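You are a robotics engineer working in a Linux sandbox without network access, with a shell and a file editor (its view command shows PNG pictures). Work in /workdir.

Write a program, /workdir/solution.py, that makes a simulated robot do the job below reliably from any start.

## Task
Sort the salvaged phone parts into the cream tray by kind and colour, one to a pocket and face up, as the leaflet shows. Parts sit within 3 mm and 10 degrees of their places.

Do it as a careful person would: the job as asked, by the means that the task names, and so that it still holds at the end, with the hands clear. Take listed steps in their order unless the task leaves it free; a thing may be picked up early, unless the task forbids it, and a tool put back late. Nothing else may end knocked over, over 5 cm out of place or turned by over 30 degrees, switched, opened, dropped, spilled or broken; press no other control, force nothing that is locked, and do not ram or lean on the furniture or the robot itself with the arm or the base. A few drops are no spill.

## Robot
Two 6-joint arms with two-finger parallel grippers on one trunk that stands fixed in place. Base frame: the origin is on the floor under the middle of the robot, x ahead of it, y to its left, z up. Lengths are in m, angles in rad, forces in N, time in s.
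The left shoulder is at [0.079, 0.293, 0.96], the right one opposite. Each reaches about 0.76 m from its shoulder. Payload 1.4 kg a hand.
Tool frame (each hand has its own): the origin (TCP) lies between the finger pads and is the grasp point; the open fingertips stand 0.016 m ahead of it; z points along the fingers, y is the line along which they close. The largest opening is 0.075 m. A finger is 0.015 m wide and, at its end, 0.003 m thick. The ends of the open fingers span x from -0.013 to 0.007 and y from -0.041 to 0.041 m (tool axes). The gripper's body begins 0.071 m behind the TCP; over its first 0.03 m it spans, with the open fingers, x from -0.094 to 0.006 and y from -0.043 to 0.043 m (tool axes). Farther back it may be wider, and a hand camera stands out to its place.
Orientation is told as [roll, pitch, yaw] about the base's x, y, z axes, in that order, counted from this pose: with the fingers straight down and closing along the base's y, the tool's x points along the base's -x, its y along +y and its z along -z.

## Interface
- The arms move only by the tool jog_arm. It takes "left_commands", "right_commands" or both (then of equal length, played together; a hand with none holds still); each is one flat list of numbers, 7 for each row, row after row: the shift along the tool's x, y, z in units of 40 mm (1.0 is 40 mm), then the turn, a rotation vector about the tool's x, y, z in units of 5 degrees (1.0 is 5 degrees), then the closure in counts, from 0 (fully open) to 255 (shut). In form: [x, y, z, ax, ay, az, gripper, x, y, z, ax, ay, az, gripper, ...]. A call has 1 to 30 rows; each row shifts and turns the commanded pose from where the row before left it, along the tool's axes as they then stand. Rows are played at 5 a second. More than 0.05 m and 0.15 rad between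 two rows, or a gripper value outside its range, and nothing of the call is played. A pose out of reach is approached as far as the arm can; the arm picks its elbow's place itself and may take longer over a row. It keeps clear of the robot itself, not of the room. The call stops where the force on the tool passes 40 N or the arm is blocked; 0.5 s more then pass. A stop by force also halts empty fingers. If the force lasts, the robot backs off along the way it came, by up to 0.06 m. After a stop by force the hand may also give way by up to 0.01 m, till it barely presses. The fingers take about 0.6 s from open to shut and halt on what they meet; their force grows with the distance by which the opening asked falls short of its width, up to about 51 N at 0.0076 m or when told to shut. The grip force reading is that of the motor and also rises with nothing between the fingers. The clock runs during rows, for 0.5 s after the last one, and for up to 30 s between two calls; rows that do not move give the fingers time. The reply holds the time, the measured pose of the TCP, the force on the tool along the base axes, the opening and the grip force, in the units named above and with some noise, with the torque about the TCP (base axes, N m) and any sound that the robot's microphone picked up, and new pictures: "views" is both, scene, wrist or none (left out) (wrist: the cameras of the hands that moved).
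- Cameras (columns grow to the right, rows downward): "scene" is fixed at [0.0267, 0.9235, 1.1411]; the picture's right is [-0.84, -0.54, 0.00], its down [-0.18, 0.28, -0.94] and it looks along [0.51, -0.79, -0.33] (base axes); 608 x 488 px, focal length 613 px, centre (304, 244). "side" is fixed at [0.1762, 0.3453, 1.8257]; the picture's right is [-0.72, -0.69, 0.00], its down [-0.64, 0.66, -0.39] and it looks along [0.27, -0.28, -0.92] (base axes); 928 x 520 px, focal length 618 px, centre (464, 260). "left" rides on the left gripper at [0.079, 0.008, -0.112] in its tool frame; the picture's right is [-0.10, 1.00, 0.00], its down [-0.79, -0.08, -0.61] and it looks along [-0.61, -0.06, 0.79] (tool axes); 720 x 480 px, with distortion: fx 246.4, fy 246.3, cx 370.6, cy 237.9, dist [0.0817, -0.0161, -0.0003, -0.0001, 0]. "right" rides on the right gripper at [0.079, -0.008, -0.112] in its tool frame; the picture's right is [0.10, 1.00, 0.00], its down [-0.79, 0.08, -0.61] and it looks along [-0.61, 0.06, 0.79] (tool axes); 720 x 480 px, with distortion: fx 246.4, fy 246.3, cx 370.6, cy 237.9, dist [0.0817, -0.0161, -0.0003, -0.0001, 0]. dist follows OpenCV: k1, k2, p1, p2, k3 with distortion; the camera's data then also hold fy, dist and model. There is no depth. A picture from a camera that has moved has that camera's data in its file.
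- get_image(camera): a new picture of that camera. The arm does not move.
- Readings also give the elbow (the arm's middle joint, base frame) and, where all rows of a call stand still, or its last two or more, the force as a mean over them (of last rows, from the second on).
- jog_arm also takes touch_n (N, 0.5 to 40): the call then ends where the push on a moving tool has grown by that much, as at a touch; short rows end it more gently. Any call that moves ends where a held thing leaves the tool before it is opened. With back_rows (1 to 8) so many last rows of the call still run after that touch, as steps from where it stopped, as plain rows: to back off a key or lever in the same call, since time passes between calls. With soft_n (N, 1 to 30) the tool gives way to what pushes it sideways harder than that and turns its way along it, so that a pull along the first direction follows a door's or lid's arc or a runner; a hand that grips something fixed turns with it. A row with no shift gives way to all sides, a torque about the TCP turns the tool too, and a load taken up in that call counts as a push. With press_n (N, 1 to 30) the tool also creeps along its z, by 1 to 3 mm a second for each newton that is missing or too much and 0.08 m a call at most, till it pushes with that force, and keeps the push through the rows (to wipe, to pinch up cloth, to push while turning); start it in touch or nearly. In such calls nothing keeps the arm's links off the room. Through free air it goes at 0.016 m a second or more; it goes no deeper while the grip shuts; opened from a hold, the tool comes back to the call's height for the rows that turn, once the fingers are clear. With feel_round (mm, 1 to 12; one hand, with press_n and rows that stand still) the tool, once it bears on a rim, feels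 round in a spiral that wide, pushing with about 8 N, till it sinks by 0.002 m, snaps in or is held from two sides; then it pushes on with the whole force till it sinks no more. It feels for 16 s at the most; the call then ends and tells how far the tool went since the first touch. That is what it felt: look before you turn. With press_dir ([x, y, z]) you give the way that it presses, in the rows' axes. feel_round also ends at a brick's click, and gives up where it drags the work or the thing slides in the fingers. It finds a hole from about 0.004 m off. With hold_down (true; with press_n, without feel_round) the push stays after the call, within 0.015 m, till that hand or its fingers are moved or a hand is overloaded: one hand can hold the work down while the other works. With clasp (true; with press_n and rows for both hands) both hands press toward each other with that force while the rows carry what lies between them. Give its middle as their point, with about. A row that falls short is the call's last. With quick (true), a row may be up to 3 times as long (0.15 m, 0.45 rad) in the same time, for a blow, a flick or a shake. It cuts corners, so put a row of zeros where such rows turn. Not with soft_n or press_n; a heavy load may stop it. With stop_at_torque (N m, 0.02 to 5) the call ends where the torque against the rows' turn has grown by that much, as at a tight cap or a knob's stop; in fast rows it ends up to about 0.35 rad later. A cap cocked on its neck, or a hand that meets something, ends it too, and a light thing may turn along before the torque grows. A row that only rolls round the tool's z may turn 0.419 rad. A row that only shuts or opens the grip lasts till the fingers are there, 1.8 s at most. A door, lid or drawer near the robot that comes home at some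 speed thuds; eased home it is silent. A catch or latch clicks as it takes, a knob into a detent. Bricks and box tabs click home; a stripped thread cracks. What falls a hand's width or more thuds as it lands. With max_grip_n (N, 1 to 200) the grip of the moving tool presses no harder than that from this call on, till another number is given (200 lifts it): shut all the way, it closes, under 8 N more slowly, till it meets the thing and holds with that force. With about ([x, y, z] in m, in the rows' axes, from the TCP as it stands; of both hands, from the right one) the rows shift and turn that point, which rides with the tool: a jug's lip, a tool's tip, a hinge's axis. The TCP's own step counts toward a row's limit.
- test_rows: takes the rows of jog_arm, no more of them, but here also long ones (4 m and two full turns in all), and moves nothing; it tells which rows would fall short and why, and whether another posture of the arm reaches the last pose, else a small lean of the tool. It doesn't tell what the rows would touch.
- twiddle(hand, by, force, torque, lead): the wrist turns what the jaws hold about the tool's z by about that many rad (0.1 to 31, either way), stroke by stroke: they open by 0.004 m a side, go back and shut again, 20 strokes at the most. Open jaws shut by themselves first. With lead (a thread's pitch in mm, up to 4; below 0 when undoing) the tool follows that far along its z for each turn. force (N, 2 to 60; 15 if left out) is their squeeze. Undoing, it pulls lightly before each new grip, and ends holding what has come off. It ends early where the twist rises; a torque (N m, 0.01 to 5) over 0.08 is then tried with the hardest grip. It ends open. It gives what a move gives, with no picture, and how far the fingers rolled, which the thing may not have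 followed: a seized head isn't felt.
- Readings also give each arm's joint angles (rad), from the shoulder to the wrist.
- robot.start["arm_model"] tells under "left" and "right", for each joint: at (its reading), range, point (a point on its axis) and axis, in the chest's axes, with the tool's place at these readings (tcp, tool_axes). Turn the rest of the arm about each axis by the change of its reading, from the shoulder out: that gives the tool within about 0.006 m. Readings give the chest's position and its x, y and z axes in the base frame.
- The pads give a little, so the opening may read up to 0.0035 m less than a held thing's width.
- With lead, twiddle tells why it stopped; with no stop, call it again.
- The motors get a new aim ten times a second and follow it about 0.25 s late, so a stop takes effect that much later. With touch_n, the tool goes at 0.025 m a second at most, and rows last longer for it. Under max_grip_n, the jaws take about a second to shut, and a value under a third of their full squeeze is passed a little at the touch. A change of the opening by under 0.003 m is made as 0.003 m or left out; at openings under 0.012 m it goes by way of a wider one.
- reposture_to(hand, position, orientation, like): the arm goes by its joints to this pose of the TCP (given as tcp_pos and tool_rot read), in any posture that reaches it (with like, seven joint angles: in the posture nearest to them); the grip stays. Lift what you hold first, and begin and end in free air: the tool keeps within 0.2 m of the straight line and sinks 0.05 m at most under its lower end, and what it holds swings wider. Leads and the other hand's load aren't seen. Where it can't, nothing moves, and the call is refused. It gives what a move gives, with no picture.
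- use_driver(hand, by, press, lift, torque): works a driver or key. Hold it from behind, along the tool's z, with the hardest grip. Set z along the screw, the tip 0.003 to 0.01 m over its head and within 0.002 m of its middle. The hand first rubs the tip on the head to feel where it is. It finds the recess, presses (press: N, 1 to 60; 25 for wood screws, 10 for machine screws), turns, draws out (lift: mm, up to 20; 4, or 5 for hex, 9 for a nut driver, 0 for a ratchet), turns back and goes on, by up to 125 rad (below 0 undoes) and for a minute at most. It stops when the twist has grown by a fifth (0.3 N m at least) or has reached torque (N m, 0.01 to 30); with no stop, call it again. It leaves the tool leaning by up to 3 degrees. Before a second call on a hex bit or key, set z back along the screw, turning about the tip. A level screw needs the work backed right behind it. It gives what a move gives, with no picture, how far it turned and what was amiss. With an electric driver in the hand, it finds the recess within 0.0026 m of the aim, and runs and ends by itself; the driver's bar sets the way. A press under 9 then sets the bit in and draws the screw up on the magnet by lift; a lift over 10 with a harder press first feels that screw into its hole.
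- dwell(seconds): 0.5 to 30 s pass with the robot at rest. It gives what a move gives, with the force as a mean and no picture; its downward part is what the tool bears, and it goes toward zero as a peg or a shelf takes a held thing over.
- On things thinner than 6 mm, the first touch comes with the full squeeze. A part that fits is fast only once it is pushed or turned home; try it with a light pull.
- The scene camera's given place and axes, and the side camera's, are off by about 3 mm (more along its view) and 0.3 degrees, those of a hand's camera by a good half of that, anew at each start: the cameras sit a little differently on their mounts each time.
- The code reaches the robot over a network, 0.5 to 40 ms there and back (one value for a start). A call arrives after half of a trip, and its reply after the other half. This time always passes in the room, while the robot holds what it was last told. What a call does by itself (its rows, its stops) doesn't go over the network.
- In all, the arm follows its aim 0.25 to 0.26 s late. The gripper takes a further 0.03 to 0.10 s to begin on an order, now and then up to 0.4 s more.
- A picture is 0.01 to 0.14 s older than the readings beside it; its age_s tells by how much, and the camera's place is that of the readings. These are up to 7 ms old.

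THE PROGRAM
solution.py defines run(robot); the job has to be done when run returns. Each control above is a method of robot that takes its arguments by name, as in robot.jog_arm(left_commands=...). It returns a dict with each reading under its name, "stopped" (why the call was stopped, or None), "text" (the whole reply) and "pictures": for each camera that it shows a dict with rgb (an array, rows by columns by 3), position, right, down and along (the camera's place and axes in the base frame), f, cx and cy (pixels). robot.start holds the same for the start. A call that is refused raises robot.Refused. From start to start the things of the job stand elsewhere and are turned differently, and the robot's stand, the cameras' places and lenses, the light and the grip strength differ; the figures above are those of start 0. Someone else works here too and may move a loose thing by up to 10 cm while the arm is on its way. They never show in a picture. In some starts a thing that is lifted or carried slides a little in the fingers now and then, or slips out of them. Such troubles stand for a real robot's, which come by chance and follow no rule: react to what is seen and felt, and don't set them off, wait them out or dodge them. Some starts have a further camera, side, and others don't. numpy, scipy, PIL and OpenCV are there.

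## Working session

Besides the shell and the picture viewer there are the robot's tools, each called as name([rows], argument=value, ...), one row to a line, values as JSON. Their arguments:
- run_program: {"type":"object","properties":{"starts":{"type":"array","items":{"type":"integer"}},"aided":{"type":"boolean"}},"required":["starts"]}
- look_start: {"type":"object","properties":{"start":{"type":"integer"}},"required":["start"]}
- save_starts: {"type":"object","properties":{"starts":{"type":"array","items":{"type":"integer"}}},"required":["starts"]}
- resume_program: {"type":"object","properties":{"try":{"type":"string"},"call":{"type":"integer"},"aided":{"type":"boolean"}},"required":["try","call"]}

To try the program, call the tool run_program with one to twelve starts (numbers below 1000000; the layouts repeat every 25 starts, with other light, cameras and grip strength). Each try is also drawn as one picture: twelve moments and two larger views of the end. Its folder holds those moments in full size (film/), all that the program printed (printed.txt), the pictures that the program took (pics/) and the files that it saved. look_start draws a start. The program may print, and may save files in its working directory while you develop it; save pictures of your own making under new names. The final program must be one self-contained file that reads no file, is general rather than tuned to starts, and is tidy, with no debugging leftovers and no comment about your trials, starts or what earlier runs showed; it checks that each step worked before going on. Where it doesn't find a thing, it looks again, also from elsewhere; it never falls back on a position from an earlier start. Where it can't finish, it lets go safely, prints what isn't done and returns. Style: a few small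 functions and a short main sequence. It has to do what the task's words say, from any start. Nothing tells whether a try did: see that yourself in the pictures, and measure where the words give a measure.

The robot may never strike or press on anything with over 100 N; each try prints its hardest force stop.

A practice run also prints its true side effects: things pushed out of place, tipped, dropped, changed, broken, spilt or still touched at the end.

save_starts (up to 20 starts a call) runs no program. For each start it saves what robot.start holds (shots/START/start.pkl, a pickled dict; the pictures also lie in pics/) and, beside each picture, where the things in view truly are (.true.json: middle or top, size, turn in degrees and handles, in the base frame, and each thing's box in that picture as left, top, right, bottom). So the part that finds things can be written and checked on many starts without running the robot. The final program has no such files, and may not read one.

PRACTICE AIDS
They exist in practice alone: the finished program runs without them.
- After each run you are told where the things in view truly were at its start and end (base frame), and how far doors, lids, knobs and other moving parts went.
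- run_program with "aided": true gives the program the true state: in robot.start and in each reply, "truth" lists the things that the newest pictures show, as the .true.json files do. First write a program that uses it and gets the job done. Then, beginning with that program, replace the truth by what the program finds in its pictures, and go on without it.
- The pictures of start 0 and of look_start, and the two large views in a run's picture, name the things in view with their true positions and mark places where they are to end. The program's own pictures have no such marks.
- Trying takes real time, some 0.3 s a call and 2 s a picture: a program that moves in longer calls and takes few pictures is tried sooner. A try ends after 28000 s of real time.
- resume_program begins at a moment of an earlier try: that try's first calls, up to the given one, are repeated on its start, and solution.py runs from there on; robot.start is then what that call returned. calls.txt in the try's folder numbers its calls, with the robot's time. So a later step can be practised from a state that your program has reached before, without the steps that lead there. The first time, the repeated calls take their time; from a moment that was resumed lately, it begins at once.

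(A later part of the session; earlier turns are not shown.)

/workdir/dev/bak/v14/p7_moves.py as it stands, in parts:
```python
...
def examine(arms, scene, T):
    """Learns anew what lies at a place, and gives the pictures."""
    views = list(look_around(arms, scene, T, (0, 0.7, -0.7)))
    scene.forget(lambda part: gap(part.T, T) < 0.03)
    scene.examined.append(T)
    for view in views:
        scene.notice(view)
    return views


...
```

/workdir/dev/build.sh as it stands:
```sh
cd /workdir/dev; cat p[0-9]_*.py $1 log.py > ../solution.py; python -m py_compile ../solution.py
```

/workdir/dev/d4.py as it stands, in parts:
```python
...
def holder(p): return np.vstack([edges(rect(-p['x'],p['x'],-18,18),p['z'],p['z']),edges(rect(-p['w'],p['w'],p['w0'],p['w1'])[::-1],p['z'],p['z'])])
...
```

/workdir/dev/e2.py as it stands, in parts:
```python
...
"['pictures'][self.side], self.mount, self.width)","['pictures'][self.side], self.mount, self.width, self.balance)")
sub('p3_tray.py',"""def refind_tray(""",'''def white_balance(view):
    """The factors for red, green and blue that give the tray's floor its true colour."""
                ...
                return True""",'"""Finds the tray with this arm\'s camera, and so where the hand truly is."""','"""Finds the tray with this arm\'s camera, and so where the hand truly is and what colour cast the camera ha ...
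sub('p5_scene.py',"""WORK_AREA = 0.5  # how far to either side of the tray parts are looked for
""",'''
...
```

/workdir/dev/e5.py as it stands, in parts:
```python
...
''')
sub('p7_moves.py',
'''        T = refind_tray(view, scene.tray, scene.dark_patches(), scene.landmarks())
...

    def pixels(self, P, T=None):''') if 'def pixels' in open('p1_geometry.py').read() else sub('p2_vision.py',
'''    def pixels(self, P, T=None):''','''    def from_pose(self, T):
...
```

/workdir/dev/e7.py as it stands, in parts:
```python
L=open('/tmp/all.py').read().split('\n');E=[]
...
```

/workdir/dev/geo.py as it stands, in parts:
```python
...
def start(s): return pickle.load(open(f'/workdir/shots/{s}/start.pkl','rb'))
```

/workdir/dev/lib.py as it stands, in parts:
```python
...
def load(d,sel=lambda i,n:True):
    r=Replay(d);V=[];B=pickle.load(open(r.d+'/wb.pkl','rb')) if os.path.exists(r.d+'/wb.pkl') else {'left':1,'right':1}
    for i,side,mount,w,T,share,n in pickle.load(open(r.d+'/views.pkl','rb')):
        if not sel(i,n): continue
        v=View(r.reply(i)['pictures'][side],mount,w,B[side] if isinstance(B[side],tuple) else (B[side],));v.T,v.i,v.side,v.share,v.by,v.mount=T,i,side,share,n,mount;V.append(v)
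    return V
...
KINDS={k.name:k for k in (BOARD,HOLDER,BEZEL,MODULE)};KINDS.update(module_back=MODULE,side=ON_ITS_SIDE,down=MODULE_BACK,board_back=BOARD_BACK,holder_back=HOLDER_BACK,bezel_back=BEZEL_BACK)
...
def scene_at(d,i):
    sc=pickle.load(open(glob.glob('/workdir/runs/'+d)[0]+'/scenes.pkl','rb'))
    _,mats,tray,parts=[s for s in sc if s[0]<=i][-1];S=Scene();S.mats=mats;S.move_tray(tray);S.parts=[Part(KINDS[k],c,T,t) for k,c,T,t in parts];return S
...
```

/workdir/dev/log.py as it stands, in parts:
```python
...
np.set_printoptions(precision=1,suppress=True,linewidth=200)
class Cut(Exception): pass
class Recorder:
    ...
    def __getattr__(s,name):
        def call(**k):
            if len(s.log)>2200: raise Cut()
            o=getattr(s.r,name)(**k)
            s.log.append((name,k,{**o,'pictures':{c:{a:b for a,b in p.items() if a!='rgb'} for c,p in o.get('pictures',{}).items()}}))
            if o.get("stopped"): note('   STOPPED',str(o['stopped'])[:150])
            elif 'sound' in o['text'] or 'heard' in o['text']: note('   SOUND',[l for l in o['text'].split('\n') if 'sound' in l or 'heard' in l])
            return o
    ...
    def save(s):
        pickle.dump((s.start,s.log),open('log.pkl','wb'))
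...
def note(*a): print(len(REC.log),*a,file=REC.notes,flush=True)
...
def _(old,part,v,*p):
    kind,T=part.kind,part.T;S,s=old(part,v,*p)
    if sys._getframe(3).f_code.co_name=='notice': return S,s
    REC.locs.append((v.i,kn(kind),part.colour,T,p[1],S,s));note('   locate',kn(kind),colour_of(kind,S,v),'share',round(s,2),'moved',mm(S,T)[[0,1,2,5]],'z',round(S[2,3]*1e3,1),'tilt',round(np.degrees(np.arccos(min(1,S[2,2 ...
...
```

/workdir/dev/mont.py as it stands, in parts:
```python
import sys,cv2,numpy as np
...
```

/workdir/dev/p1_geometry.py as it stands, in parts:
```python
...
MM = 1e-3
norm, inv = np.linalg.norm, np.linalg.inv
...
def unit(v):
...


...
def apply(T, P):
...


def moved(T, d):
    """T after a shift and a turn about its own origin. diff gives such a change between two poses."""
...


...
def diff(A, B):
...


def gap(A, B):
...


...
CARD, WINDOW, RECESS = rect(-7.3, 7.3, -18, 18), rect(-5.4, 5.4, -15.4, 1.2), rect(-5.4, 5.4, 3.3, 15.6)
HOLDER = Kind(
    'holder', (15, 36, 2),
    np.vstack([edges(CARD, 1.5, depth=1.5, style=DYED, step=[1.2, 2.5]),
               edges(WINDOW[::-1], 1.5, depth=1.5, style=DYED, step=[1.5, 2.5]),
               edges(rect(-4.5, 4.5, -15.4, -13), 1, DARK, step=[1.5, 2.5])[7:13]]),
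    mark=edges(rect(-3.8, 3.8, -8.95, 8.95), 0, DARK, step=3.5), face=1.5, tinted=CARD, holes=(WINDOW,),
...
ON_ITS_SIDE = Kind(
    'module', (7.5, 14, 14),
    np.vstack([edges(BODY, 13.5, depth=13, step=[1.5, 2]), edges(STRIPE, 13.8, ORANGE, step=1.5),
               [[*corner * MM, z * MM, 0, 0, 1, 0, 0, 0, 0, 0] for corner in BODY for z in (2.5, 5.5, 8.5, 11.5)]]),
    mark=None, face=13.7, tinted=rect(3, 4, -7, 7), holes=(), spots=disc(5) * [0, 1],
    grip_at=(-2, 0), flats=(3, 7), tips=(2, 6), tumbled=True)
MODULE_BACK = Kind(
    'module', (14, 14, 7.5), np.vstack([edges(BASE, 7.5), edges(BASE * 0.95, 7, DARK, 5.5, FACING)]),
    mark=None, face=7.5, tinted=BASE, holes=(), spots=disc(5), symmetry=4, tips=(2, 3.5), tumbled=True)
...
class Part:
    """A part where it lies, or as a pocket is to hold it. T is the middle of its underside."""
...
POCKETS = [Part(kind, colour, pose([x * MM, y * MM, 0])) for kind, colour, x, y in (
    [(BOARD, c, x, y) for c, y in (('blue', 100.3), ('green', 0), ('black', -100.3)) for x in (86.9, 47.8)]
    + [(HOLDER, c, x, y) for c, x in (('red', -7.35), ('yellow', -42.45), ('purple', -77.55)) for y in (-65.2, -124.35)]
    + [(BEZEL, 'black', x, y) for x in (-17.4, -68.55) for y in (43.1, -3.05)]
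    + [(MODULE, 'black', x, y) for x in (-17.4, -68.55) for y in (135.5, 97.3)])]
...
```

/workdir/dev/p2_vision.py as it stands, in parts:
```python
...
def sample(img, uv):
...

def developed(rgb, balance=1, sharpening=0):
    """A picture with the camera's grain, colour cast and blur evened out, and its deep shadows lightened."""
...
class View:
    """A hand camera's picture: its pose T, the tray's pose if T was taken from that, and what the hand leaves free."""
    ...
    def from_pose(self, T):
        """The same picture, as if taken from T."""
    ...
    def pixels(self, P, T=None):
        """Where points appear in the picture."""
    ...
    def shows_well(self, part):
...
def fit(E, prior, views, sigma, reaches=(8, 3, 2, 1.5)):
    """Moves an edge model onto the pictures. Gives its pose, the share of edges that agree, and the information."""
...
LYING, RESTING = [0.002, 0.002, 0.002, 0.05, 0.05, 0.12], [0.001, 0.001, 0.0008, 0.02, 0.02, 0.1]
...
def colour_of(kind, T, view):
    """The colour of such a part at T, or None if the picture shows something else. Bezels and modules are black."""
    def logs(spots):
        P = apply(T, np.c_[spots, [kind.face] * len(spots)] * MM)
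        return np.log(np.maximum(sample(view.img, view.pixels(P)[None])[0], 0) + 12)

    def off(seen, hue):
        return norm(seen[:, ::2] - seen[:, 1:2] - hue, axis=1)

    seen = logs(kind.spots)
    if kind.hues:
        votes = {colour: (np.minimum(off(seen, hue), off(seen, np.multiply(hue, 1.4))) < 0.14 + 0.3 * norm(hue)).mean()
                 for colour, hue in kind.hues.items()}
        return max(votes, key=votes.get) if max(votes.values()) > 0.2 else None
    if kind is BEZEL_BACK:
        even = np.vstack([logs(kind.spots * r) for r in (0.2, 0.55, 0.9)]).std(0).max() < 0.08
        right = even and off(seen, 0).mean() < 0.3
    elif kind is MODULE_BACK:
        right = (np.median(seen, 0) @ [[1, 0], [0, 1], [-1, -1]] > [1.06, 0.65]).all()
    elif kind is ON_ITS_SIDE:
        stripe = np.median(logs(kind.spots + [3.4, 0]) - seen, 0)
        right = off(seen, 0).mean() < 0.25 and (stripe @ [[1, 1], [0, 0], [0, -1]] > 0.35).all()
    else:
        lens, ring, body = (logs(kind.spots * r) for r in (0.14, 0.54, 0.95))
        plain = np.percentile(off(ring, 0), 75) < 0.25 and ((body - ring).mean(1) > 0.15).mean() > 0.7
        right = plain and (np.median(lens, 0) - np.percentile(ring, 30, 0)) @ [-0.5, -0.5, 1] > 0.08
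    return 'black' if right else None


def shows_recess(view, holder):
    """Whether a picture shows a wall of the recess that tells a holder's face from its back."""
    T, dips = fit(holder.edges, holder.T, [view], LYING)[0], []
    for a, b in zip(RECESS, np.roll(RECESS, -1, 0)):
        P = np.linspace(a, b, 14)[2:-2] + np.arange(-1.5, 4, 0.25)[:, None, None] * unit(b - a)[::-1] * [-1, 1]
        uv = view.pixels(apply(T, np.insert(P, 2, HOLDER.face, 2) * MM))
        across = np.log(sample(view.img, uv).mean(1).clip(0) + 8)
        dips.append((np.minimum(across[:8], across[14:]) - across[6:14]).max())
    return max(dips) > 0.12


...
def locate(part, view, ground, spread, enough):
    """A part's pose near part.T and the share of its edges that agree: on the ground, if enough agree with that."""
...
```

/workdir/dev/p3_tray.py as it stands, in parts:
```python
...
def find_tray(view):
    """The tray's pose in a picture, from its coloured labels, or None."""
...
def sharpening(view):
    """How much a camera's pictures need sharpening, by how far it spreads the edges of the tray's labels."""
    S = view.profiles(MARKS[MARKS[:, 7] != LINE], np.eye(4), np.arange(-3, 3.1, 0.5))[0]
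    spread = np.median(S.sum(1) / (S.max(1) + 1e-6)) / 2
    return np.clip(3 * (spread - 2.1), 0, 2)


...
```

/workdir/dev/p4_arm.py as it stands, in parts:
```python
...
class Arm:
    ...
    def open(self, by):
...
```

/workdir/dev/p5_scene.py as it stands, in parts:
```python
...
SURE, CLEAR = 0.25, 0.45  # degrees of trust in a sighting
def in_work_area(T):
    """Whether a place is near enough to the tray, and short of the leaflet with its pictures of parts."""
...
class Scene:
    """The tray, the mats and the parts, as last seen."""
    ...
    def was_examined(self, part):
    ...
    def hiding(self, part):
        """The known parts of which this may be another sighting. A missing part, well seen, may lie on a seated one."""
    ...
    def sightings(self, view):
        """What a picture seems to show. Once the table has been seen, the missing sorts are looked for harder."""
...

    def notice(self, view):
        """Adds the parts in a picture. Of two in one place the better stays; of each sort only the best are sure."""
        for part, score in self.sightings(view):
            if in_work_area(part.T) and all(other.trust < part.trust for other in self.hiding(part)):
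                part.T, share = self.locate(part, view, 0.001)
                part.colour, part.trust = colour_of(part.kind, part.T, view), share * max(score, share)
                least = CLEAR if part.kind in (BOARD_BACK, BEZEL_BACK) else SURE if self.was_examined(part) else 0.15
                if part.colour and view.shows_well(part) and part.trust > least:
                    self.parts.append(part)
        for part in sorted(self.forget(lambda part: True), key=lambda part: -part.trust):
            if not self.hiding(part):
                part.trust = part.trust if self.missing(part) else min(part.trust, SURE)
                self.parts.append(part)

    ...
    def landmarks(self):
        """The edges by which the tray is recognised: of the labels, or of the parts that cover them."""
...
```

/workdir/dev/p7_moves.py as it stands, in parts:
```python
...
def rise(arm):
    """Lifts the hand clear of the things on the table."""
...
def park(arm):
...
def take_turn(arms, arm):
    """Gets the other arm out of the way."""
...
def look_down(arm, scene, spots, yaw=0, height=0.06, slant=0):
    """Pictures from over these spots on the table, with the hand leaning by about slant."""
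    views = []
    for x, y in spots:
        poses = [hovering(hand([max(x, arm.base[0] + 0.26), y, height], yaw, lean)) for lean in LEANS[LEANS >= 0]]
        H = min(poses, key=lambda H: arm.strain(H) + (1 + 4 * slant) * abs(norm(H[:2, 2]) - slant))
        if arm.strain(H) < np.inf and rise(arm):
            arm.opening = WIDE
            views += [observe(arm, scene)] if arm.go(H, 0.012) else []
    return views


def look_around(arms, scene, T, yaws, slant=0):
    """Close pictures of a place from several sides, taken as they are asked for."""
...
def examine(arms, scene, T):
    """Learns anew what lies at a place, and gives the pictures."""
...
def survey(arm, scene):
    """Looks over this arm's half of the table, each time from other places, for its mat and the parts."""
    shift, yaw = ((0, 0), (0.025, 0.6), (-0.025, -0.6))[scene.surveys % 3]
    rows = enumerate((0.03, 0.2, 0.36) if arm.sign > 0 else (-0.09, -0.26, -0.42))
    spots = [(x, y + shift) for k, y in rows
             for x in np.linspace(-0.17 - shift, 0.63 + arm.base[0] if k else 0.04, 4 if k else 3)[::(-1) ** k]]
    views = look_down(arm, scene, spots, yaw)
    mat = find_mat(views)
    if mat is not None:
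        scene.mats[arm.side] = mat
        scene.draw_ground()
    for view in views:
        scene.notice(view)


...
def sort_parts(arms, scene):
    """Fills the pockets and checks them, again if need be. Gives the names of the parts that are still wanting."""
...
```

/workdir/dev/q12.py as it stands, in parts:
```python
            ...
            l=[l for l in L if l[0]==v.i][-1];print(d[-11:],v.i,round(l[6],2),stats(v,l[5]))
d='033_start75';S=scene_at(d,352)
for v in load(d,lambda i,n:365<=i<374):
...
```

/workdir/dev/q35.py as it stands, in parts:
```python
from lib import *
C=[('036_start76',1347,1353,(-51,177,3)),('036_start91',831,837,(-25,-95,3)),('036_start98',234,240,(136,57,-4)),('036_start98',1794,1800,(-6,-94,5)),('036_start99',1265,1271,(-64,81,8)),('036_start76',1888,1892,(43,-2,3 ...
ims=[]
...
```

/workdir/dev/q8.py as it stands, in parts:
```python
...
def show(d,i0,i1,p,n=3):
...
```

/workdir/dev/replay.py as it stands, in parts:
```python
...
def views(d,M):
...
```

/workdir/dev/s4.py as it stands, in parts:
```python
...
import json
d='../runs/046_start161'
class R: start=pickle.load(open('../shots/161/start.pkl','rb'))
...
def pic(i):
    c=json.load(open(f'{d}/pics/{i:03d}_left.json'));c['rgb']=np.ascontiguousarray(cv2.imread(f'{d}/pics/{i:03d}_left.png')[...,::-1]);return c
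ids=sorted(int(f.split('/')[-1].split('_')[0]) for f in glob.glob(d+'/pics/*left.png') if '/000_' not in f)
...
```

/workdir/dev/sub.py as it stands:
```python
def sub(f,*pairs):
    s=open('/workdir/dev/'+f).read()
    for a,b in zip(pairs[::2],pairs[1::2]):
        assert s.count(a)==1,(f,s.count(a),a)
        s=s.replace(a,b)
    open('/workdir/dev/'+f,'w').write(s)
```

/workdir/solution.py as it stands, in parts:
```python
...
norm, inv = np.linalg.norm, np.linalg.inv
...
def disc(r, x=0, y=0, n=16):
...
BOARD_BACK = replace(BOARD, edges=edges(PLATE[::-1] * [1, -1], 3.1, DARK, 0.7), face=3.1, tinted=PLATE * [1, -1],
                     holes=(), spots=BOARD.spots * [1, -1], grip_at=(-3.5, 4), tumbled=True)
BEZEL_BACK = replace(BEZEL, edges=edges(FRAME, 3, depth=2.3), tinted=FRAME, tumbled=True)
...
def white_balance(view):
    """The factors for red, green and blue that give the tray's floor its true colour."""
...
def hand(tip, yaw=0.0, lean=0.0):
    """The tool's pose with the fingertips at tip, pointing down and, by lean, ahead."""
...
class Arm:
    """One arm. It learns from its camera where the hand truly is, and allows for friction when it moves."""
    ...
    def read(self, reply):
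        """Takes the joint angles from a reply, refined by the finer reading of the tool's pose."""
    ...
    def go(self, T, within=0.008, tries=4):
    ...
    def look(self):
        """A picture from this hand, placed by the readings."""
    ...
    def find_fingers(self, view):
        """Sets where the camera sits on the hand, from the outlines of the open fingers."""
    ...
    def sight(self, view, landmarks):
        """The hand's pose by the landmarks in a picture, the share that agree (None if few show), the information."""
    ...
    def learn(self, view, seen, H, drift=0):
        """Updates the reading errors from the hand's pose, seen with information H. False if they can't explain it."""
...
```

```bash
cd /workdir/dev; grep -H "there down\|seen down" ../runs/0[34]*_start*/notes.txt | cut -c9-150 | head -30; cat > s11.py <<'E'
from lib import *
import json
def rep(kind,T,v):
    P=apply(T,np.c_[kind.spots,[kind.face]*len(kind.spots)]*MM);L=np.log(np.maximum(sample(v.img,v.pixels(P)[None])[0],0)+12)
    m=np.median(L,0);o=((L@[[1,0],[0,1],[-1,-1]]>[1.06,.65]).all(1)).mean()
    return f'[R/B {m[0]-m[2]:.2f} G/B {m[1]-m[2]:.2f} R/G {m[0]-m[1]:.2f} frac {o:.2f} {colour_of(kind,T,v) is not None} share {fit(kind.edges,T,[v],RESTING,(3,2,1.5))[1]:.2f}]'
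for d,i in(('033_start75',419),('036_start76',1779)):
    S=scene_at(d,i);p=next(p for p in S.parts if p.kind is MODULE_BACK)
    for v in load(d,lambda j,n:i-25<j<i+3):
        if v.shows_well(p): print(d,v.i,rep(p.kind,p.T,v))
d='../runs/046_start161'
out,mount,bal=pickle.load(open('s4.pkl','rb'))
def pic(i):
    c=json.load(open(f'{d}/pics/{i:03d}_left.json'));c['rgb']=np.ascontiguousarray(cv2.imread(f'{d}/pics/{i:03d}_left.png')[...,::-1]);return c
V=[]
for i,(T,sh,_) in out.items():
    if i>990: v=View(pic(i),mount,.075,bal);v.T=T;v.i=i;V.append(v)
K=POCKETS[19].T
for name,kind,dd in(('phantom at side',MODULE_BACK,[-8.4,2.5,3.1,0,0,3135]),('phantom yellow',MODULE_BACK,[13.1,-139.3,3.4,0,0,42]),('phantom yellow2',MODULE_BACK,[23.7,-150.2,0,0,0,-34]),('side',ON_ITS_SIDE,[-2.8,.8,0,0,0,3120])):
    p=Part(kind,'black',moved(K,np.array(dd)*MM));print(name)
    for v in V:
        if v.shows_well(p): print('  ',v.i,rep(kind,p.T,v))
E
python s11.py
```

```text
034_start86/notes.txt:850    seen down [ -52.5 -107.2    4.   395.     3.9    4.6] 0.25
035_start94/notes.txt:159    seen down [ -120.    383.5     2.8     3.8     0.2 -2012.8] 0.43
036_start76/notes.txt:1779    there down [-144.6  -65.9   -6.8   -0.1    2.4 1349.2] 0.83 False
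033_start75 398 [R/B 1.29 G/B 0.93 R/G 0.36 frac 1.00 True share 0.84]
033_start75 421 [R/B 1.28 G/B 0.93 R/G 0.36 frac 1.00 True share 0.75]
036_start76 1761 [R/B 0.07 G/B 0.07 R/G 0.01 frac 0.00 False share 0.00]
036_start76 1763 [R/B 0.07 G/B 0.06 R/G 0.01 frac 0.00 False share 0.00]
036_start76 1774 [R/B 1.39 G/B 1.01 R/G 0.38 frac 1.00 True share 0.92]
036_start76 1776 [R/B 1.38 G/B 1.01 R/G 0.37 frac 1.00 True share 0.89]
036_start76 1778 [R/B 1.29 G/B 0.92 R/G 0.37 frac 1.00 True share 0.98]
036_start76 1781 [R/B 1.26 G/B 0.90 R/G 0.36 frac 1.00 True share 0.69]
phantom at side
   995 [R/B 1.20 G/B 0.84 R/G 0.37 frac 0.81 True share 0.60]
   997 [R/B 0.72 G/B 0.52 R/G 0.20 frac 0.00 False share 0.25]
   999 [R/B 0.79 G/B 0.60 R/G 0.20 frac 0.00 False share 0.35]
   1001 [R/B 0.54 G/B 0.40 R/G 0.14 frac 0.00 False share 0.27]
   1015 [R/B 1.11 G/B 0.74 R/G 0.37 frac 0.56 True share 0.45]
   1017 [R/B 0.89 G/B 0.66 R/G 0.23 frac 0.19 False share 0.30]
   1019 [R/B 0.69 G/B 0.42 R/G 0.27 frac 0.00 False share 0.47]
phantom yellow
   995 [R/B 1.13 G/B 0.89 R/G 0.24 frac 0.69 True share 0.57]
   997 [R/B 0.40 G/B 0.26 R/G 0.14 frac 0.19 False share 0.19]
   1001 [R/B 0.16 G/B 0.10 R/G 0.05 frac 0.25 False share 0.31]
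   1004 [R/B 0.21 G/B 0.14 R/G 0.07 frac 0.25 False share 0.21]
   1015 [R/B 0.95 G/B 0.73 R/G 0.22 frac 0.31 False share 0.43]
   1023 [R/B 0.20 G/B 0.13 R/G 0.06 frac 0.12 False share 0.24]
phantom yellow2
   995 [R/B 0.37 G/B 0.28 R/G 0.09 frac 0.12 False share 0.40]
   997 [R/B 1.02 G/B 0.80 R/G 0.22 frac 0.38 False share 0.53]
   1001 [R/B 1.03 G/B 0.79 R/G 0.24 frac 0.44 False share 0.45]
   1004 [R/B 1.00 G/B 0.78 R/G 0.22 frac 0.38 False share 0.41]
   1015 [R/B 0.56 G/B 0.43 R/G 0.13 frac 0.25 False share 0.43]
   1023 [R/B 1.26 G/B 1.00 R/G 0.27 frac 1.00 True share 0.62]
side
   995 [R/B -0.03 G/B -0.01 R/G -0.03 frac 0.00 True share 0.60]
   997 [R/B -0.07 G/B -0.06 R/G -0.01 frac 0.00 True share 0.55]
   999 [R/B -0.19 G/B -0.11 R/G -0.07 frac 0.00 True share 0.54]
   1001 [R/B -0.01 G/B -0.02 R/G 0.01 frac 0.00 True share 0.63]
   1015 [R/B 0.06 G/B 0.04 R/G 0.02 frac 0.00 True share 0.46]
   1017 [R/B -0.05 G/B -0.04 R/G -0.00 frac 0.00 True share 0.35]
   1019 [R/B -0.07 G/B -0.06 R/G -0.02 frac 0.00 True share 0.46]
   1023 [R/B 0.03 G/B 0.03 R/G -0.00 frac 0.00 True share 0.53]
```

```bash
cd /workdir/dev; python - <<'E'
from sub import sub
sub('p2_vision.py','''        right = (np.median(seen, 0) @ [[1, 0], [0, 1], [-1, -1]] > [1.06, 0.65]).all()
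''','''        red, green, blue = np.median(seen, 0)
        right = red - green > 0.26 and green - blue > 0.65 and red - blue > 1.06
''','''def shows_recess(''','''def borne_out(part, views):
    """A module lies face down only if most pictures show its orange back on top, not just one from a slant."""
    votes = [bool(colour_of(part.kind, part.T, view)) for view in views
             if part.kind is MODULE_BACK and view.shows_well(part)]
    return not votes or np.mean(votes) > 0.5


def shows_recess(''')
sub('p5_scene.py','''    def notice(self, view):
        """Adds the parts in a picture. Of two in one place the better stays; of each sort only the best are sure."""
        for part, score in self.sightings(view):
            if in_work_area(part.T) and all(other.trust < part.trust for other in self.hiding(part)):
                part.T, share = self.locate(part, view, 0.001)
                part.colour, part.trust = colour_of(part.kind, part.T, view), share * max(score, share)
                least = CLEAR if part.kind in (BOARD_BACK, BEZEL_BACK) else SURE if self.was_examined(part) else 0.15
                if part.colour and view.shows_well(part) and part.trust > least:
                    self.parts.append(part)
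        for part''','''    def confirm(self, part, score, view):
        """Fits a sighting closely, and tells whether it holds."""
        if not in_work_area(part.T) or any(other.trust >= part.trust for other in self.hiding(part)):
            return False
        part.T, share = self.locate(part, view, 0.001)
        part.colour, part.trust = colour_of(part.kind, part.T, view), share * max(score, share)
        least = CLEAR if part.kind in (BOARD_BACK, BEZEL_BACK) else SURE if self.was_examined(part) else 0.15
        return part.colour and view.shows_well(part) and part.trust > least

    def notice(self, views):
        """Adds the parts that these pictures show."""
        for view in views:
            for part, score in self.sightings(view):
                if self.confirm(part, score, view) and borne_out(part, views):
                    self.parts.append(part)
            self.weed()

    def weed(self):
        """Of two parts in one place the better stays, and of each sort only the best count as sure."""
        for part''')
sub('p7_moves.py','''    views = []
    for view in look_around(arms, scene, T, (0, 0.7, -0.7)):
        scene.notice(view)
        views.append(view)
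    return views''','''    views = list(look_around(arms, scene, T, (0, 0.7, -0.7)))
    scene.notice(views)
    return views''','''    for view in views:
        scene.notice(view)
''','''    scene.notice(views)
''')
sub('log.py',"co_name=='notice'","co_name=='confirm'")
E
cat > mkres.py <<'E'
import pickle,numpy as np
s=pickle.load(open('../shots/161/start.pkl','rb'))
def plain(x):
    if isinstance(x,dict): return {k:plain(v) for k,v in x.items() if k not in('rgb','text','truth')}
    if isinstance(x,(list,tuple,np.ndarray)): return [plain(v) for v in x]
    return x.item() if isinstance(x,np.generic) else x
print('START=',plain(s))
print('''
for p in START['pictures'].values(): p['rgb']=np.zeros((50,50,3),np.uint8)
def run(robot):
    global REC
    REC=Recorder(robot);REC.start=START;t=time.time()
    try:
        scene,arms=Scene(),[Arm(REC,s) for s in('left','right')]
        scene.parts=[replace(p,trust=.6) for p in scene.pockets[:19]]
        r=robot.dwell(seconds=.5)
        for arm in arms:
            arm.read(r);arm.aim=arm.q;arm.errors[13:]=[-.4763,-.1624,-.727];arm.doubt[13,13]=arm.doubt[14,14]=.005**2
        for arm in arms[::-1]:
            take_turn(arms,arm);rise(arm)
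            for x,y,z in((-.07,-.03,.17),(-.05,.03*arm.sign,.12),(-.03,.08*arm.sign,.09)):
                arm.go(hand([x,y,z],0,.15),.02);view=arm.look();arm.find_fingers(view);L=scene.landmarks();best=(0,)
                for a,b in [(0,0),*disc(.035,n=6),*disc(.07,n=10)] if not arm.corrections else [(0,0)]:
                    H0=view.T@inv(arm.mount);w=view.from_pose(moved(H0,np.array([0,0,0,a,b,0]))@arm.mount)
                    for _ in range(2):
                        seen,share,H=arm.sight(w,L);w=view.from_pose(seen@arm.mount)
                    best=max(best,(share,seen,H,w),key=lambda b:b[0])
                    if best[0]>.55: break
                note('CAL',arm.side,best[0])
                if best[0]>.4:
                    note(arm.learn(view,best[1],best[2]))
                    if not arm.corrections: arm.corrections=white_balance(best[3]),2.0 if arm.sign>0 else 1.0
        scene.surveys=1;scene.dropped.append(replace(scene.pockets[19]))
        examine(arms,scene,scene.pockets[19].T)
        print(sort_parts(arms,scene))
        for arm in arms: park(arm)
    except Cut: print('CUT')
    finally: note('END',round(time.time()-t),'s');REC.save()
''')
E
sed -i 's/len(s.log)>2200/len(s.log)>CUT/; s/^class Cut(Exception): pass/class Cut(Exception): pass\nCUT=1500/' log.py
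sh build.sh; python mkres.py >> ../solution.py; echo "CUT=350" >> ../solution.py; python -m py_compile ../solution.py && python -c "
import sys;sys.path.insert(0,'/workdir');import solution as M
class R: start=M.START
print(M.Arm(R,'left').mount.round(3))"
```

```text
[[-0.1 -0.8 -0.6  0.1]
 [ 1.  -0.1 -0.1  0. ]
 [ 0.  -0.6  0.8 -0.1]
 [ 0.   0.   0.   1. ]]
```

resume_program(try="046_start161", call=937)

```text
start 161: the program ran to its end; ended at 2323 s after 182 calls; force stops 0; side effects: none; picture: runs/051_start161/film.png
truly, at the start (base frame, m): charge port board middle [0.502, -0.194, 0.732], turned 82.0 degrees; charge port board middle [0.567, -0.19, 0.732], turned -102.0 degrees; charge port board middle [0.545, 0.506, 0.732], turned 102.0 degrees; charge port board middle [0.608, 0.508, 0.732], turned 103.0 degrees; charge port board middle [0.552, 0.415, 0.732], turned -82.0 degrees; charge port board middle [0.422, 0.502, 0.732], turned -95.0 degrees; dual sim holder middle [0.433, -0.106, 0.731], turned -88.0 degrees; dual sim holder middle [0.5, -0.102, 0.731], turned 95.0 degrees; dual sim holder middle [0.441, -0.199, 0.731], turned 91.0 degrees; dual sim holder middle [0.364, 0.501, 0.731], turned -109.0 degrees; dual sim holder middle [0.563, -0.097, 0.731], turned -97.0 degrees; dual sim holder middle [0.608, 0.416, 0.731], turned 76.0 degrees; camera bezel middle [0.315, -0.115, 0.731], turned -104.0 degrees; camera module middle [0.283, 0.218, 0.724], turned 26.0 degrees; camera bezel middle [0.317, -0.207, 0.731], turned -74.0 degrees; camera module middle [0.289, -0.113, 0.734], turned 22.0 degrees
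truly, at the end (base frame, m): charge port board middle [0.527, 0.263, 0.729], turned -91.0 degrees; charge port board middle [0.566, 0.262, 0.729], turned -90.0 degrees; charge port board middle [0.565, 0.162, 0.729], turned -90.0 degrees; charge port board middle [0.527, 0.162, 0.729], turned -92.0 degrees; charge port board middle [0.565, 0.063, 0.729], turned -88.0 degrees; charge port board middle [0.526, 0.063, 0.729], turned -90.0 degrees; dual sim holder middle [0.471, 0.039, 0.728], turned -92.0 degrees; dual sim holder middle [0.47, 0.097, 0.728], turned -90.0 degrees; dual sim holder middle [0.436, 0.098, 0.728], turned -90.0 degrees; dual sim holder middle [0.436, 0.039, 0.728], turned -89.0 degrees; dual sim holder middle [0.401, 0.098, 0.728], turned -91.0 degrees; dual sim holder middle [0.401, 0.039, 0.728], turned -90.0 degrees; camera bezel middle [0.41, 0.205, 0.728], turned -91.0 degrees; camera module middle [0.461, 0.26, 0.731], turned 0.0 degrees; camera bezel middle [0.41, 0.159, 0.728], turned 3.0 degrees; camera module middle [0.411, 0.26, 0.731], turned -89.0 degrees
[]
```

```bash
cd /workdir/runs/051_start161; cut -c1-170 notes.txt | grep -v "FINAL" | head -90
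```

```text
1    go failed True [-104.8 -591.6  -29.6  -36.7  146.6   72.7]
2 CAL right 0.28325245036111457
2    go failed True [-124.8 -591.6   20.4  -36.7  146.6   72.7]
3 CAL right 0.2836567231439268
3    go failed True [-144.8 -541.6   50.4  -36.7  146.6   72.7]
4 CAL right 0.28543375315770786
7 CAL left 0.5255357389553504
7 True
9 CAL left 0.5897804176849778
9 True
11 CAL left 0.5354609843343939
11 True
11 EXAMINE [-68.5  97.3   0. ]
17    there module [-68.5 135.5   0.    0.    0.    0. ] 0.6 True
17    there side [ -72.2   97.4    3.1   -3.3   -1.2 3121. ] 0.28 False
17 PLAN side [ -72.2   97.4    3.1   -3.3   -1.2 3121. ] 0.28 ('left', 8, 2, 2, 0) to [-155.   -10.  1570.8] s 2.3
19    locate side black share 0.51 moved [ -1.1   0.6  -0.1 -70.2] z 3.0 tilt 0.6 | loc 0.51 [-0.4 -0.5 -0.1] view 18
20    settle True 1 [ 0.  -0.   0.3  5.4 -1.3 -1.5]
21    locate side black share 0.46 moved [-0.4  0.6  0.2 80.1] z 3.1 tilt 0.5 | loc 0.49 [-0.2  0.2  1. ] view 20
24    settle True 3 [  0.1  -0.2   0.3  14.2   5.5 -17.4]
25    shut 13.7 tip [-78.6  98.6   5.4]
28    obs 0.51 [ 0.2  2.3 -0.9]
28    in hand [-0.1 -0.  -0.2 -1.4 -6.5  2.2] 0.7 wide [  0.4  -1.1 -16.4] 0.73 view 27
29    settle True 1 [-2.8  2.4 -1.1  1.3  5.3  5.2]
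33    settle True 4 [-0.9  0.9  0.6 -4.6 -1.3  2.3]
36    obs 0.52 [ 0.2  0.7 -0.5]
36    locate side None share 0.65 moved [ -1.1  -3.1   0.1 -15.5] z -6.9 tilt 1.0 | loc 0.52 [ 0.2  0.7 -0.5] view 35
36    LIES module [ -2.   -2.2   0.1  17.4  -4.8 -15.2] False
36 PLAN side [-157.   -12.2   -6.9    9.8  -17.4 1555.6] 0.52 ('right', 50, 0, 0, 0) to [-68.5  97.3   0. ] s 0.7
39    refind False share 0.19 2.7 s view 38
39    locate side None share 0.22 moved [-1.6 -2.8 -0.3 65.4] z -7.2 tilt 0.0 | loc 0.19 [2.8 0.7 1.2] view 38
39    locate side None share 0.49 moved [ 11.5  10.1  -0.  104.6] z -6.9 tilt 0.2 | loc 0.19 [2.8 0.7 1.2] view 38
41    settle True 2 [ -2.   -0.2  -0.5  53.9 -31.5 -19.2]
43    settle True 2 [ -1.1  -0.9   0.4  47.5 -33.8 -22. ]
45    shut 13.5 tip [-145.2   -1.6   -0.4]
49    settle True 1 [-1.5 -0.9  0.5 -1.6  2.9 -3.7]
51 EXAMINE [-154.6 -159.    -7. ]
57    there module [-159.9 -143.2   -7.1   -0.7   -3.7  334.6] 0.7 False
57 PLAN module [-159.9 -143.2   -7.1   -0.7   -3.7  334.6] 0.7 ('left', 8, 3, 0, 0) to [-68.5  97.3   0. ] s 2.1
60    locate module black share 0.65 moved [  0.2  -0.6  -0.2 -30.6] z -7.3 tilt 0.4 | loc 0.51 [ 0.8 -0.1 -4. ] view 59
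61    settle True 1 [ 0.4  1.2 -2.1 12.8 15.  -0.4]
62    locate module black share 0.77 moved [ 1.7 -4.9 -6.3 40.8] z -13.3 tilt 2.7 | loc 0.52 [ 1.4 -0.8 -3.5] view 61
64    settle True 2 [ 0.6 -0.2 -0.  -2.4 16.5  2.4]
66    shut 13.5 tip [-158.8 -142.3   -6.9]
69    obs 0.51 [-0.3 -0.7 -0.2]
69    in hand [-0.1 -0.3 -0.3 -3.2 12.4  2.5] 0.58 wide [ 2.1 -4.4 12.5] 0.66 view 68
71    settle True 2 [  1.4  -0.7   0.7   5.4 -11.2  -3.9]
72    obs 0.5 [-0.1 -0.8 -0.1]
75    settle True 3 [ -0.3  -0.2  -0.1   9.1  -0.4 -15.7]
76    obs 0.47 [0.3 0.4 0.7]
76    RELEASE module [   0.1    0.8    4.    -2.4  -45.  1536.1] tip z 6.3
79    obs 0.5 [ 0.1 -0.3  0.1]
79    locate module None share 0.71 moved [-1.4 -0.8  0.1 28.4] z 0.1 tilt 0.2 | loc 0.5 [ 0.1 -0.3  0.1] view 78
79    LIES module [  -1.3   -0.     0.1    3.3    1.7 1564.3] seated
79 CHECK
93    sits blue board WELL [ 0.1 -0.3 -0.  -2.3 15.6  5.3] 0.71
93    sits blue board WELL [ 0.1  0.  -0.2 -0.9  5.5 -1.9] 0.66
93    sits green board WELL [-0.6 -0.6 -0.4 -8.2 23.6 -7.6] 0.61
93    sits green board WELL [  0.6   0.1  -0.1  -2.6  21.9 -35.7] 0.69
93    sits black board WELL [  0.8   0.   -0.3 -10.1  13.9  22.7] 0.61
93    sits black board WELL [ 0.4  0.3 -0.4  6.9  2.3 12.5] 0.63
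93    sits red holder WELL [-0.6 -0.1 -0.2 12.7 14.2 16.7] 0.61
93    sits red holder WELL [ -0.5   0.5   0.8  18.7  18.8 -14.2] 0.61
93    sits yellow holder WELL [  0.   -0.1   0.1   2.1 -30.7  -1.6] 0.73
93    sits yellow holder WELL [ -0.1   0.1   0.5  16.8 -36.8  30.1] 0.67
93    sits purple holder WELL [ -0.2   0.8   0.7  20.8 -44.6   7.6] 0.65
93    sits purple holder WELL [ -0.1   0.1   0.4  26.2 -41.4  12.9] 0.64
93    sits bezel WELL [  0.1  -0.5  -0.4  -7.5  18.2 -18.1] 0.66
93    sits bezel WELL [ -0.6   0.8   0.2 -16.6  36.5 -10.2] 0.59
93    sits bezel WELL [  0.4  -0.1  -0.4 -13.    4.5 -15.2] 0.66
93    sits bezel WELL [  0.3   0.2  -0.2 -14.8  42.6  26.7] 0.7
93    sits module WELL [ 0.3 -0.2  0.5 21.8 65.9  3.5] 0.61
93    sits module WELL [ -0.9   0.1   0.6  -5.3 -11.1  -6.6] 0.6
93    sits module WELL [-0.2  0.4 -0.2  9.9  9.8 -2.9] 0.77
93    sits module BADLY [ -3.5  -0.    1.9 -24.2 151.  -43.1] 0.64
93 EXAMINE [-68.5  97.3   0. ]
101    there module [-68.5 135.5   0.    0.    0.    0. ] 0.6 True
101    there module [-72.5  96.9   1.4   3.5 241.7 -19.9] 0.58 False
101    sits module BADLY [ -3.8  -0.1   1.7 -19.5 181.6 -49. ] 0.7
101    base [('left', array([-466.9, -162.4, -733.7]), np.float64(3.670872961481261)), ('right', array([-478.1, -167.6, -725.8]), np.float64(-10.412789145722424))]
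101 PLAN module [-72.5  96.9   1.4   3.5 241.7 -19.9] 0.58 ('left', 0, 0, 0, 0) to [-155.   95.    0.] s 2.6
103    locate module None share 0.81 moved [ 0.1  0.5 -0.2 -1. ] z 1.3 tilt 14.0 | loc 0.48 [ 1.  -0.5  0.7] view 102
104    settle True 1 [-2.4 -0.2 -2.8 -1.4 14.1 -0.3]
105    locate module None share 0.73 moved [  0.   -0.2   0.  -11. ] z 1.3 tilt 14.1 | loc 0.48 [ 0.3 -0.5  1.2] view 104
108    settle True 3 [-0.9  0.   0.5  2.6  6.1  5.8]
109    shut 13.7 tip [-80.1  97.3   4.5]
112    obs 0.54 [ 0.7 -1.1 -0.9]
112    in hand [-0.8 -0.  -0.6 -0.4  2.2  0.1] 0.64 wide [-0.3 -1.6 -2.9] 0.64 view 111
115    settle True 2 [ 2.  -0.6  1.6  2.2 11.4 -2.1]
117    settle True 2 [ 1.5 -0.6  1.1  3.9 15.4 -2. ]
```

```bash
cd /workdir/dev; cat > s12.py <<'E'
from lib import *
import re
def dip(img,view,T):
    dips=[]
    for a,b in zip(RECESS,np.roll(RECESS,-1,0)):
        P=np.linspace(a,b,14)[2:-2]+np.arange(-1.5,4,0.25)[:,None,None]*unit(b-a)[::-1]*[-1,1]
        uv=view.pixels(apply(T,np.insert(P,2,HOLDER.face,2)*MM))
        across=np.log(sample(img,uv).mean(1).clip(0)+8)
        dips.append((np.minimum(across[:8],across[14:])-across[6:14]).max())
    return max(dips)
for f in sorted(glob.glob('../runs/0[34]*_start*/notes.txt')):
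    d=f.split('/')[2];L=[l for l in open(f) if 'RECESS' in l]
    if not L or not os.path.exists('../runs/'+d+'/wb.pkl'): continue
    ids={int(l.split()[-1]):l for l in L};views=pickle.load(open('../runs/'+d+'/views.pkl','rb'))
    cal={s:[v[0] for v in views if v[1]==s][0] for s in('left','right')}
    V=load(d,lambda i,n:i in ids or i in cal.values());K={}
    for v in V:
        if v.i in cal.values():
            T=find_tray(v)
            if T is not None: K[v.side]=sharpening(v.from_pose(inv(T)@v.T))
    o=[]
    for v in V:
        if v.i not in ids or v.side not in K or K[v.side]<.7: continue
        colour=ids[v.i].split()[2]
        sc=pickle.load(open('../runs/'+d+'/scenes.pkl','rb'));best=None
        for s in [s for s in sc if s[0]>=v.i][:1]+[s for s in sc if s[0]<v.i][-1:]:
            for k,c,T,t in s[3]:
                if c==colour and k.startswith('holder'):
                    p=Part(HOLDER,c,T);T2,sh,_=fit(p.edges,T,[v],LYING);dist=gap(T2,v.T@inv(v.mount))
                    if sh>.35 and (best is None or dist<best[0]): best=dist,T2
        if best: o.append(f"{colour[0]}{ids[v.i].split()[4][0]} k{K[v.side]:.1f} {dip(developed(v.lens['rgb']),v,best[1]):.2f}/{dip(developed(v.lens['rgb'],1,K[v.side]),v,best[1]):.2f}")
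    if o: print(d,*o,sep=' | ',flush=True)
E
OMP_NUM_THREADS=1 timeout 400 python s12.py; grep -c "PLAN holder_back" ../runs/0[34]*_start*/notes.txt | grep -v ":0"
```

```text
037_start100 | yT k2.0 0.19/0.89
041_start111 | pT k1.4 0.29/0.76 | pT k1.4 0.26/0.76
041_start114 | yT k2.0 0.20/0.91 | yT k0.9 0.32/0.76 | yT k0.9 0.31/0.74 | yT k2.0 0.15/0.60 | yT k2.0 0.20/0.69
041_start115 | yT k0.9 0.37/0.91 | yT k0.9 0.32/0.78 | yT k0.9 0.23/0.53 | pT k0.9 0.32/0.77
041_start117 | pT k1.5 0.14/0.47 | pT k1.5 0.17/0.79 | pT k1.5 0.34/0.90 | pT k1.5 0.25/1.05 | pT k1.5 0.30/0.83 | pT k1.5 0.24/0.99
042_start119 | rT k0.9 0.13/0.50 | rT k0.9 0.39/1.06 | rT k0.9 0.30/0.99 | yT k0.9 0.25/0.57 | yT k0.9 0.27/0.59 | rT k0.9 0.39/1.07 | rT k0.9 0.27/0.87 | yT k0.9 0.26/0.58 | yT k0.9 0.25/0.58
043_start114 | yT k2.0 0.23/1.11 | yT k2.0 0.21/1.14 | yT k0.9 0.33/0.77 | yT k2.0 0.18/0.65 | yT k2.0 0.29/0.94 | yT k2.0 0.24/0.89 | yT k2.0 0.24/0.81 | yT k2.0 0.21/0.87 | yT k2.0 0.26/0.84
044_start139 | yT k1.6 0.15/0.49 | yT k1.6 0.20/0.90 | yT k1.6 0.27/0.79 | yT k1.6 0.21/0.61
../runs/033_start75/notes.txt:4
../runs/033_start83/notes.txt:4
../runs/035_start91/notes.txt:2
../runs/035_start99/notes.txt:19
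../runs/036_start76/notes.txt:7
../runs/036_start91/notes.txt:2
../runs/036_start98/notes.txt:2
../runs/041_start112/notes.txt:2
../runs/045_start142/notes.txt:2
```

```bash
cd /workdir/dev; python - <<'E'
from sub import sub
sub('p2_vision.py','''    T, dips = fit(holder.edges, holder.T, [view], LYING)[0], []
''','''    T, dips = fit(holder.edges, holder.T, [view], LYING)[0], []
    unsharpened = developed(view.lens['rgb'])  # sharpening would leave dark seams of its own
''','np.log(sample(view.img, uv).mean(1).clip(0) + 8)','np.log(sample(unsharpened, uv).mean(1).clip(0) + 8)')
E
cat > s13.py <<'E'
from lib import *
from collections import defaultdict
R=defaultdict(list)
for n in sys.argv[1:]:
    d=glob.glob('../runs/04[1-5]_start'+n)[-1].split('/')[-1];B=pickle.load(open('../runs/'+d+'/wb.pkl','rb'))
    views=pickle.load(open('../runs/'+d+'/views.pkl','rb'));locs,hands=pickle.load(open('../runs/'+d+'/locs.pkl','rb'))
    cal={s:[v[0] for v in views if v[1]==s][0] for s in('left','right')};K={}
    for v in load(d,lambda i,n:i in cal.values()):
        v.img=developed(v.lens['rgb']);T=find_tray(v);K[v.side]=sharpening(v.from_pose(inv(T)@v.T)) if T is not None else 0
    L={l[0]:l for l in locs if l[6]>.4}
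    for v in load(d,lambda i,n:i in L):
        if K[v.side]<1: continue
        _,k,c,T0,_,T,s=L[v.i];p=Part(KINDS[k],c,T);r=[]
        for img in(cv2.GaussianBlur(np.float32(v.lens['rgb']*B[v.side]),(0,0),.6),developed(v.lens['rgb'],B[v.side],K[v.side]),developed(v.lens['rgb'],B[v.side],K[v.side]/2)):
            v.img=img;S,sh,_=fit(p.edges,T,[v],RESTING,(3,2,1.5));r+=[sh,colour_of(p.kind,S,v)==c,(S[2,3]-T[2,3])*1e3,norm(diff(S,T)[:2])*1e3]
        R[k].append(r)
np.set_printoptions(precision=2)
for k,r in R.items(): print(k,len(r),np.mean(r,0).reshape(3,4).tolist().__repr__() and np.mean(r,0).reshape(3,4).round(2).tolist())
E
OMP_NUM_THREADS=1 timeout 500 python s13.py 199 152 140 117 114 125 138
```

```text
board 123 [[0.66, 0.93, -0.02, 0.14], [0.69, 0.98, -0.02, 0.16], [0.68, 0.96, -0.03, 0.15]]
holder 112 [[0.77, 1.0, -0.04, 0.17], [0.79, 1.0, -0.06, 0.19], [0.79, 1.0, -0.05, 0.19]]
bezel 50 [[0.61, 1.0, -0.01, 0.1], [0.74, 0.98, 0.02, 0.14], [0.7, 1.0, 0.01, 0.12]]
module 71 [[0.65, 1.0, -0.03, 0.08], [0.7, 0.96, -0.02, 0.09], [0.69, 1.0, -0.02, 0.09]]
```

```bash
cd /workdir/dev; python - <<'E'
from sub import sub
sub('p3_tray.py','np.clip(3 * (spread - 2.1), 0, 2)','np.clip(2 * (spread - 2.1), 0, 1.3)')
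E
sed -i 's/^CUT=1500/CUT=1400/' log.py; sh build.sh; python -m py_compile ../solution.py; awk 'length>120' p[0-9]_*.py; mkdir -p bak/v19; cp p[0-9]_*.py log.py bak/v19; cat sm.sh
```

```text
#!/bin/sh
# short summary
for d in /workdir/runs/$1; do echo "== $d"; grep "FAILED\|STOPPED\|SOUND\|NOT SEATED\|TRAY MOVED\|SURVEY\|EXAMINE\|CHECK\|END\|settle False\|go failed\|FINAL.*False" $d/notes.txt | sed 's/  */ /g; s/\[ /[/g' | cut -c1-110 | head -${2:-40}; done
```

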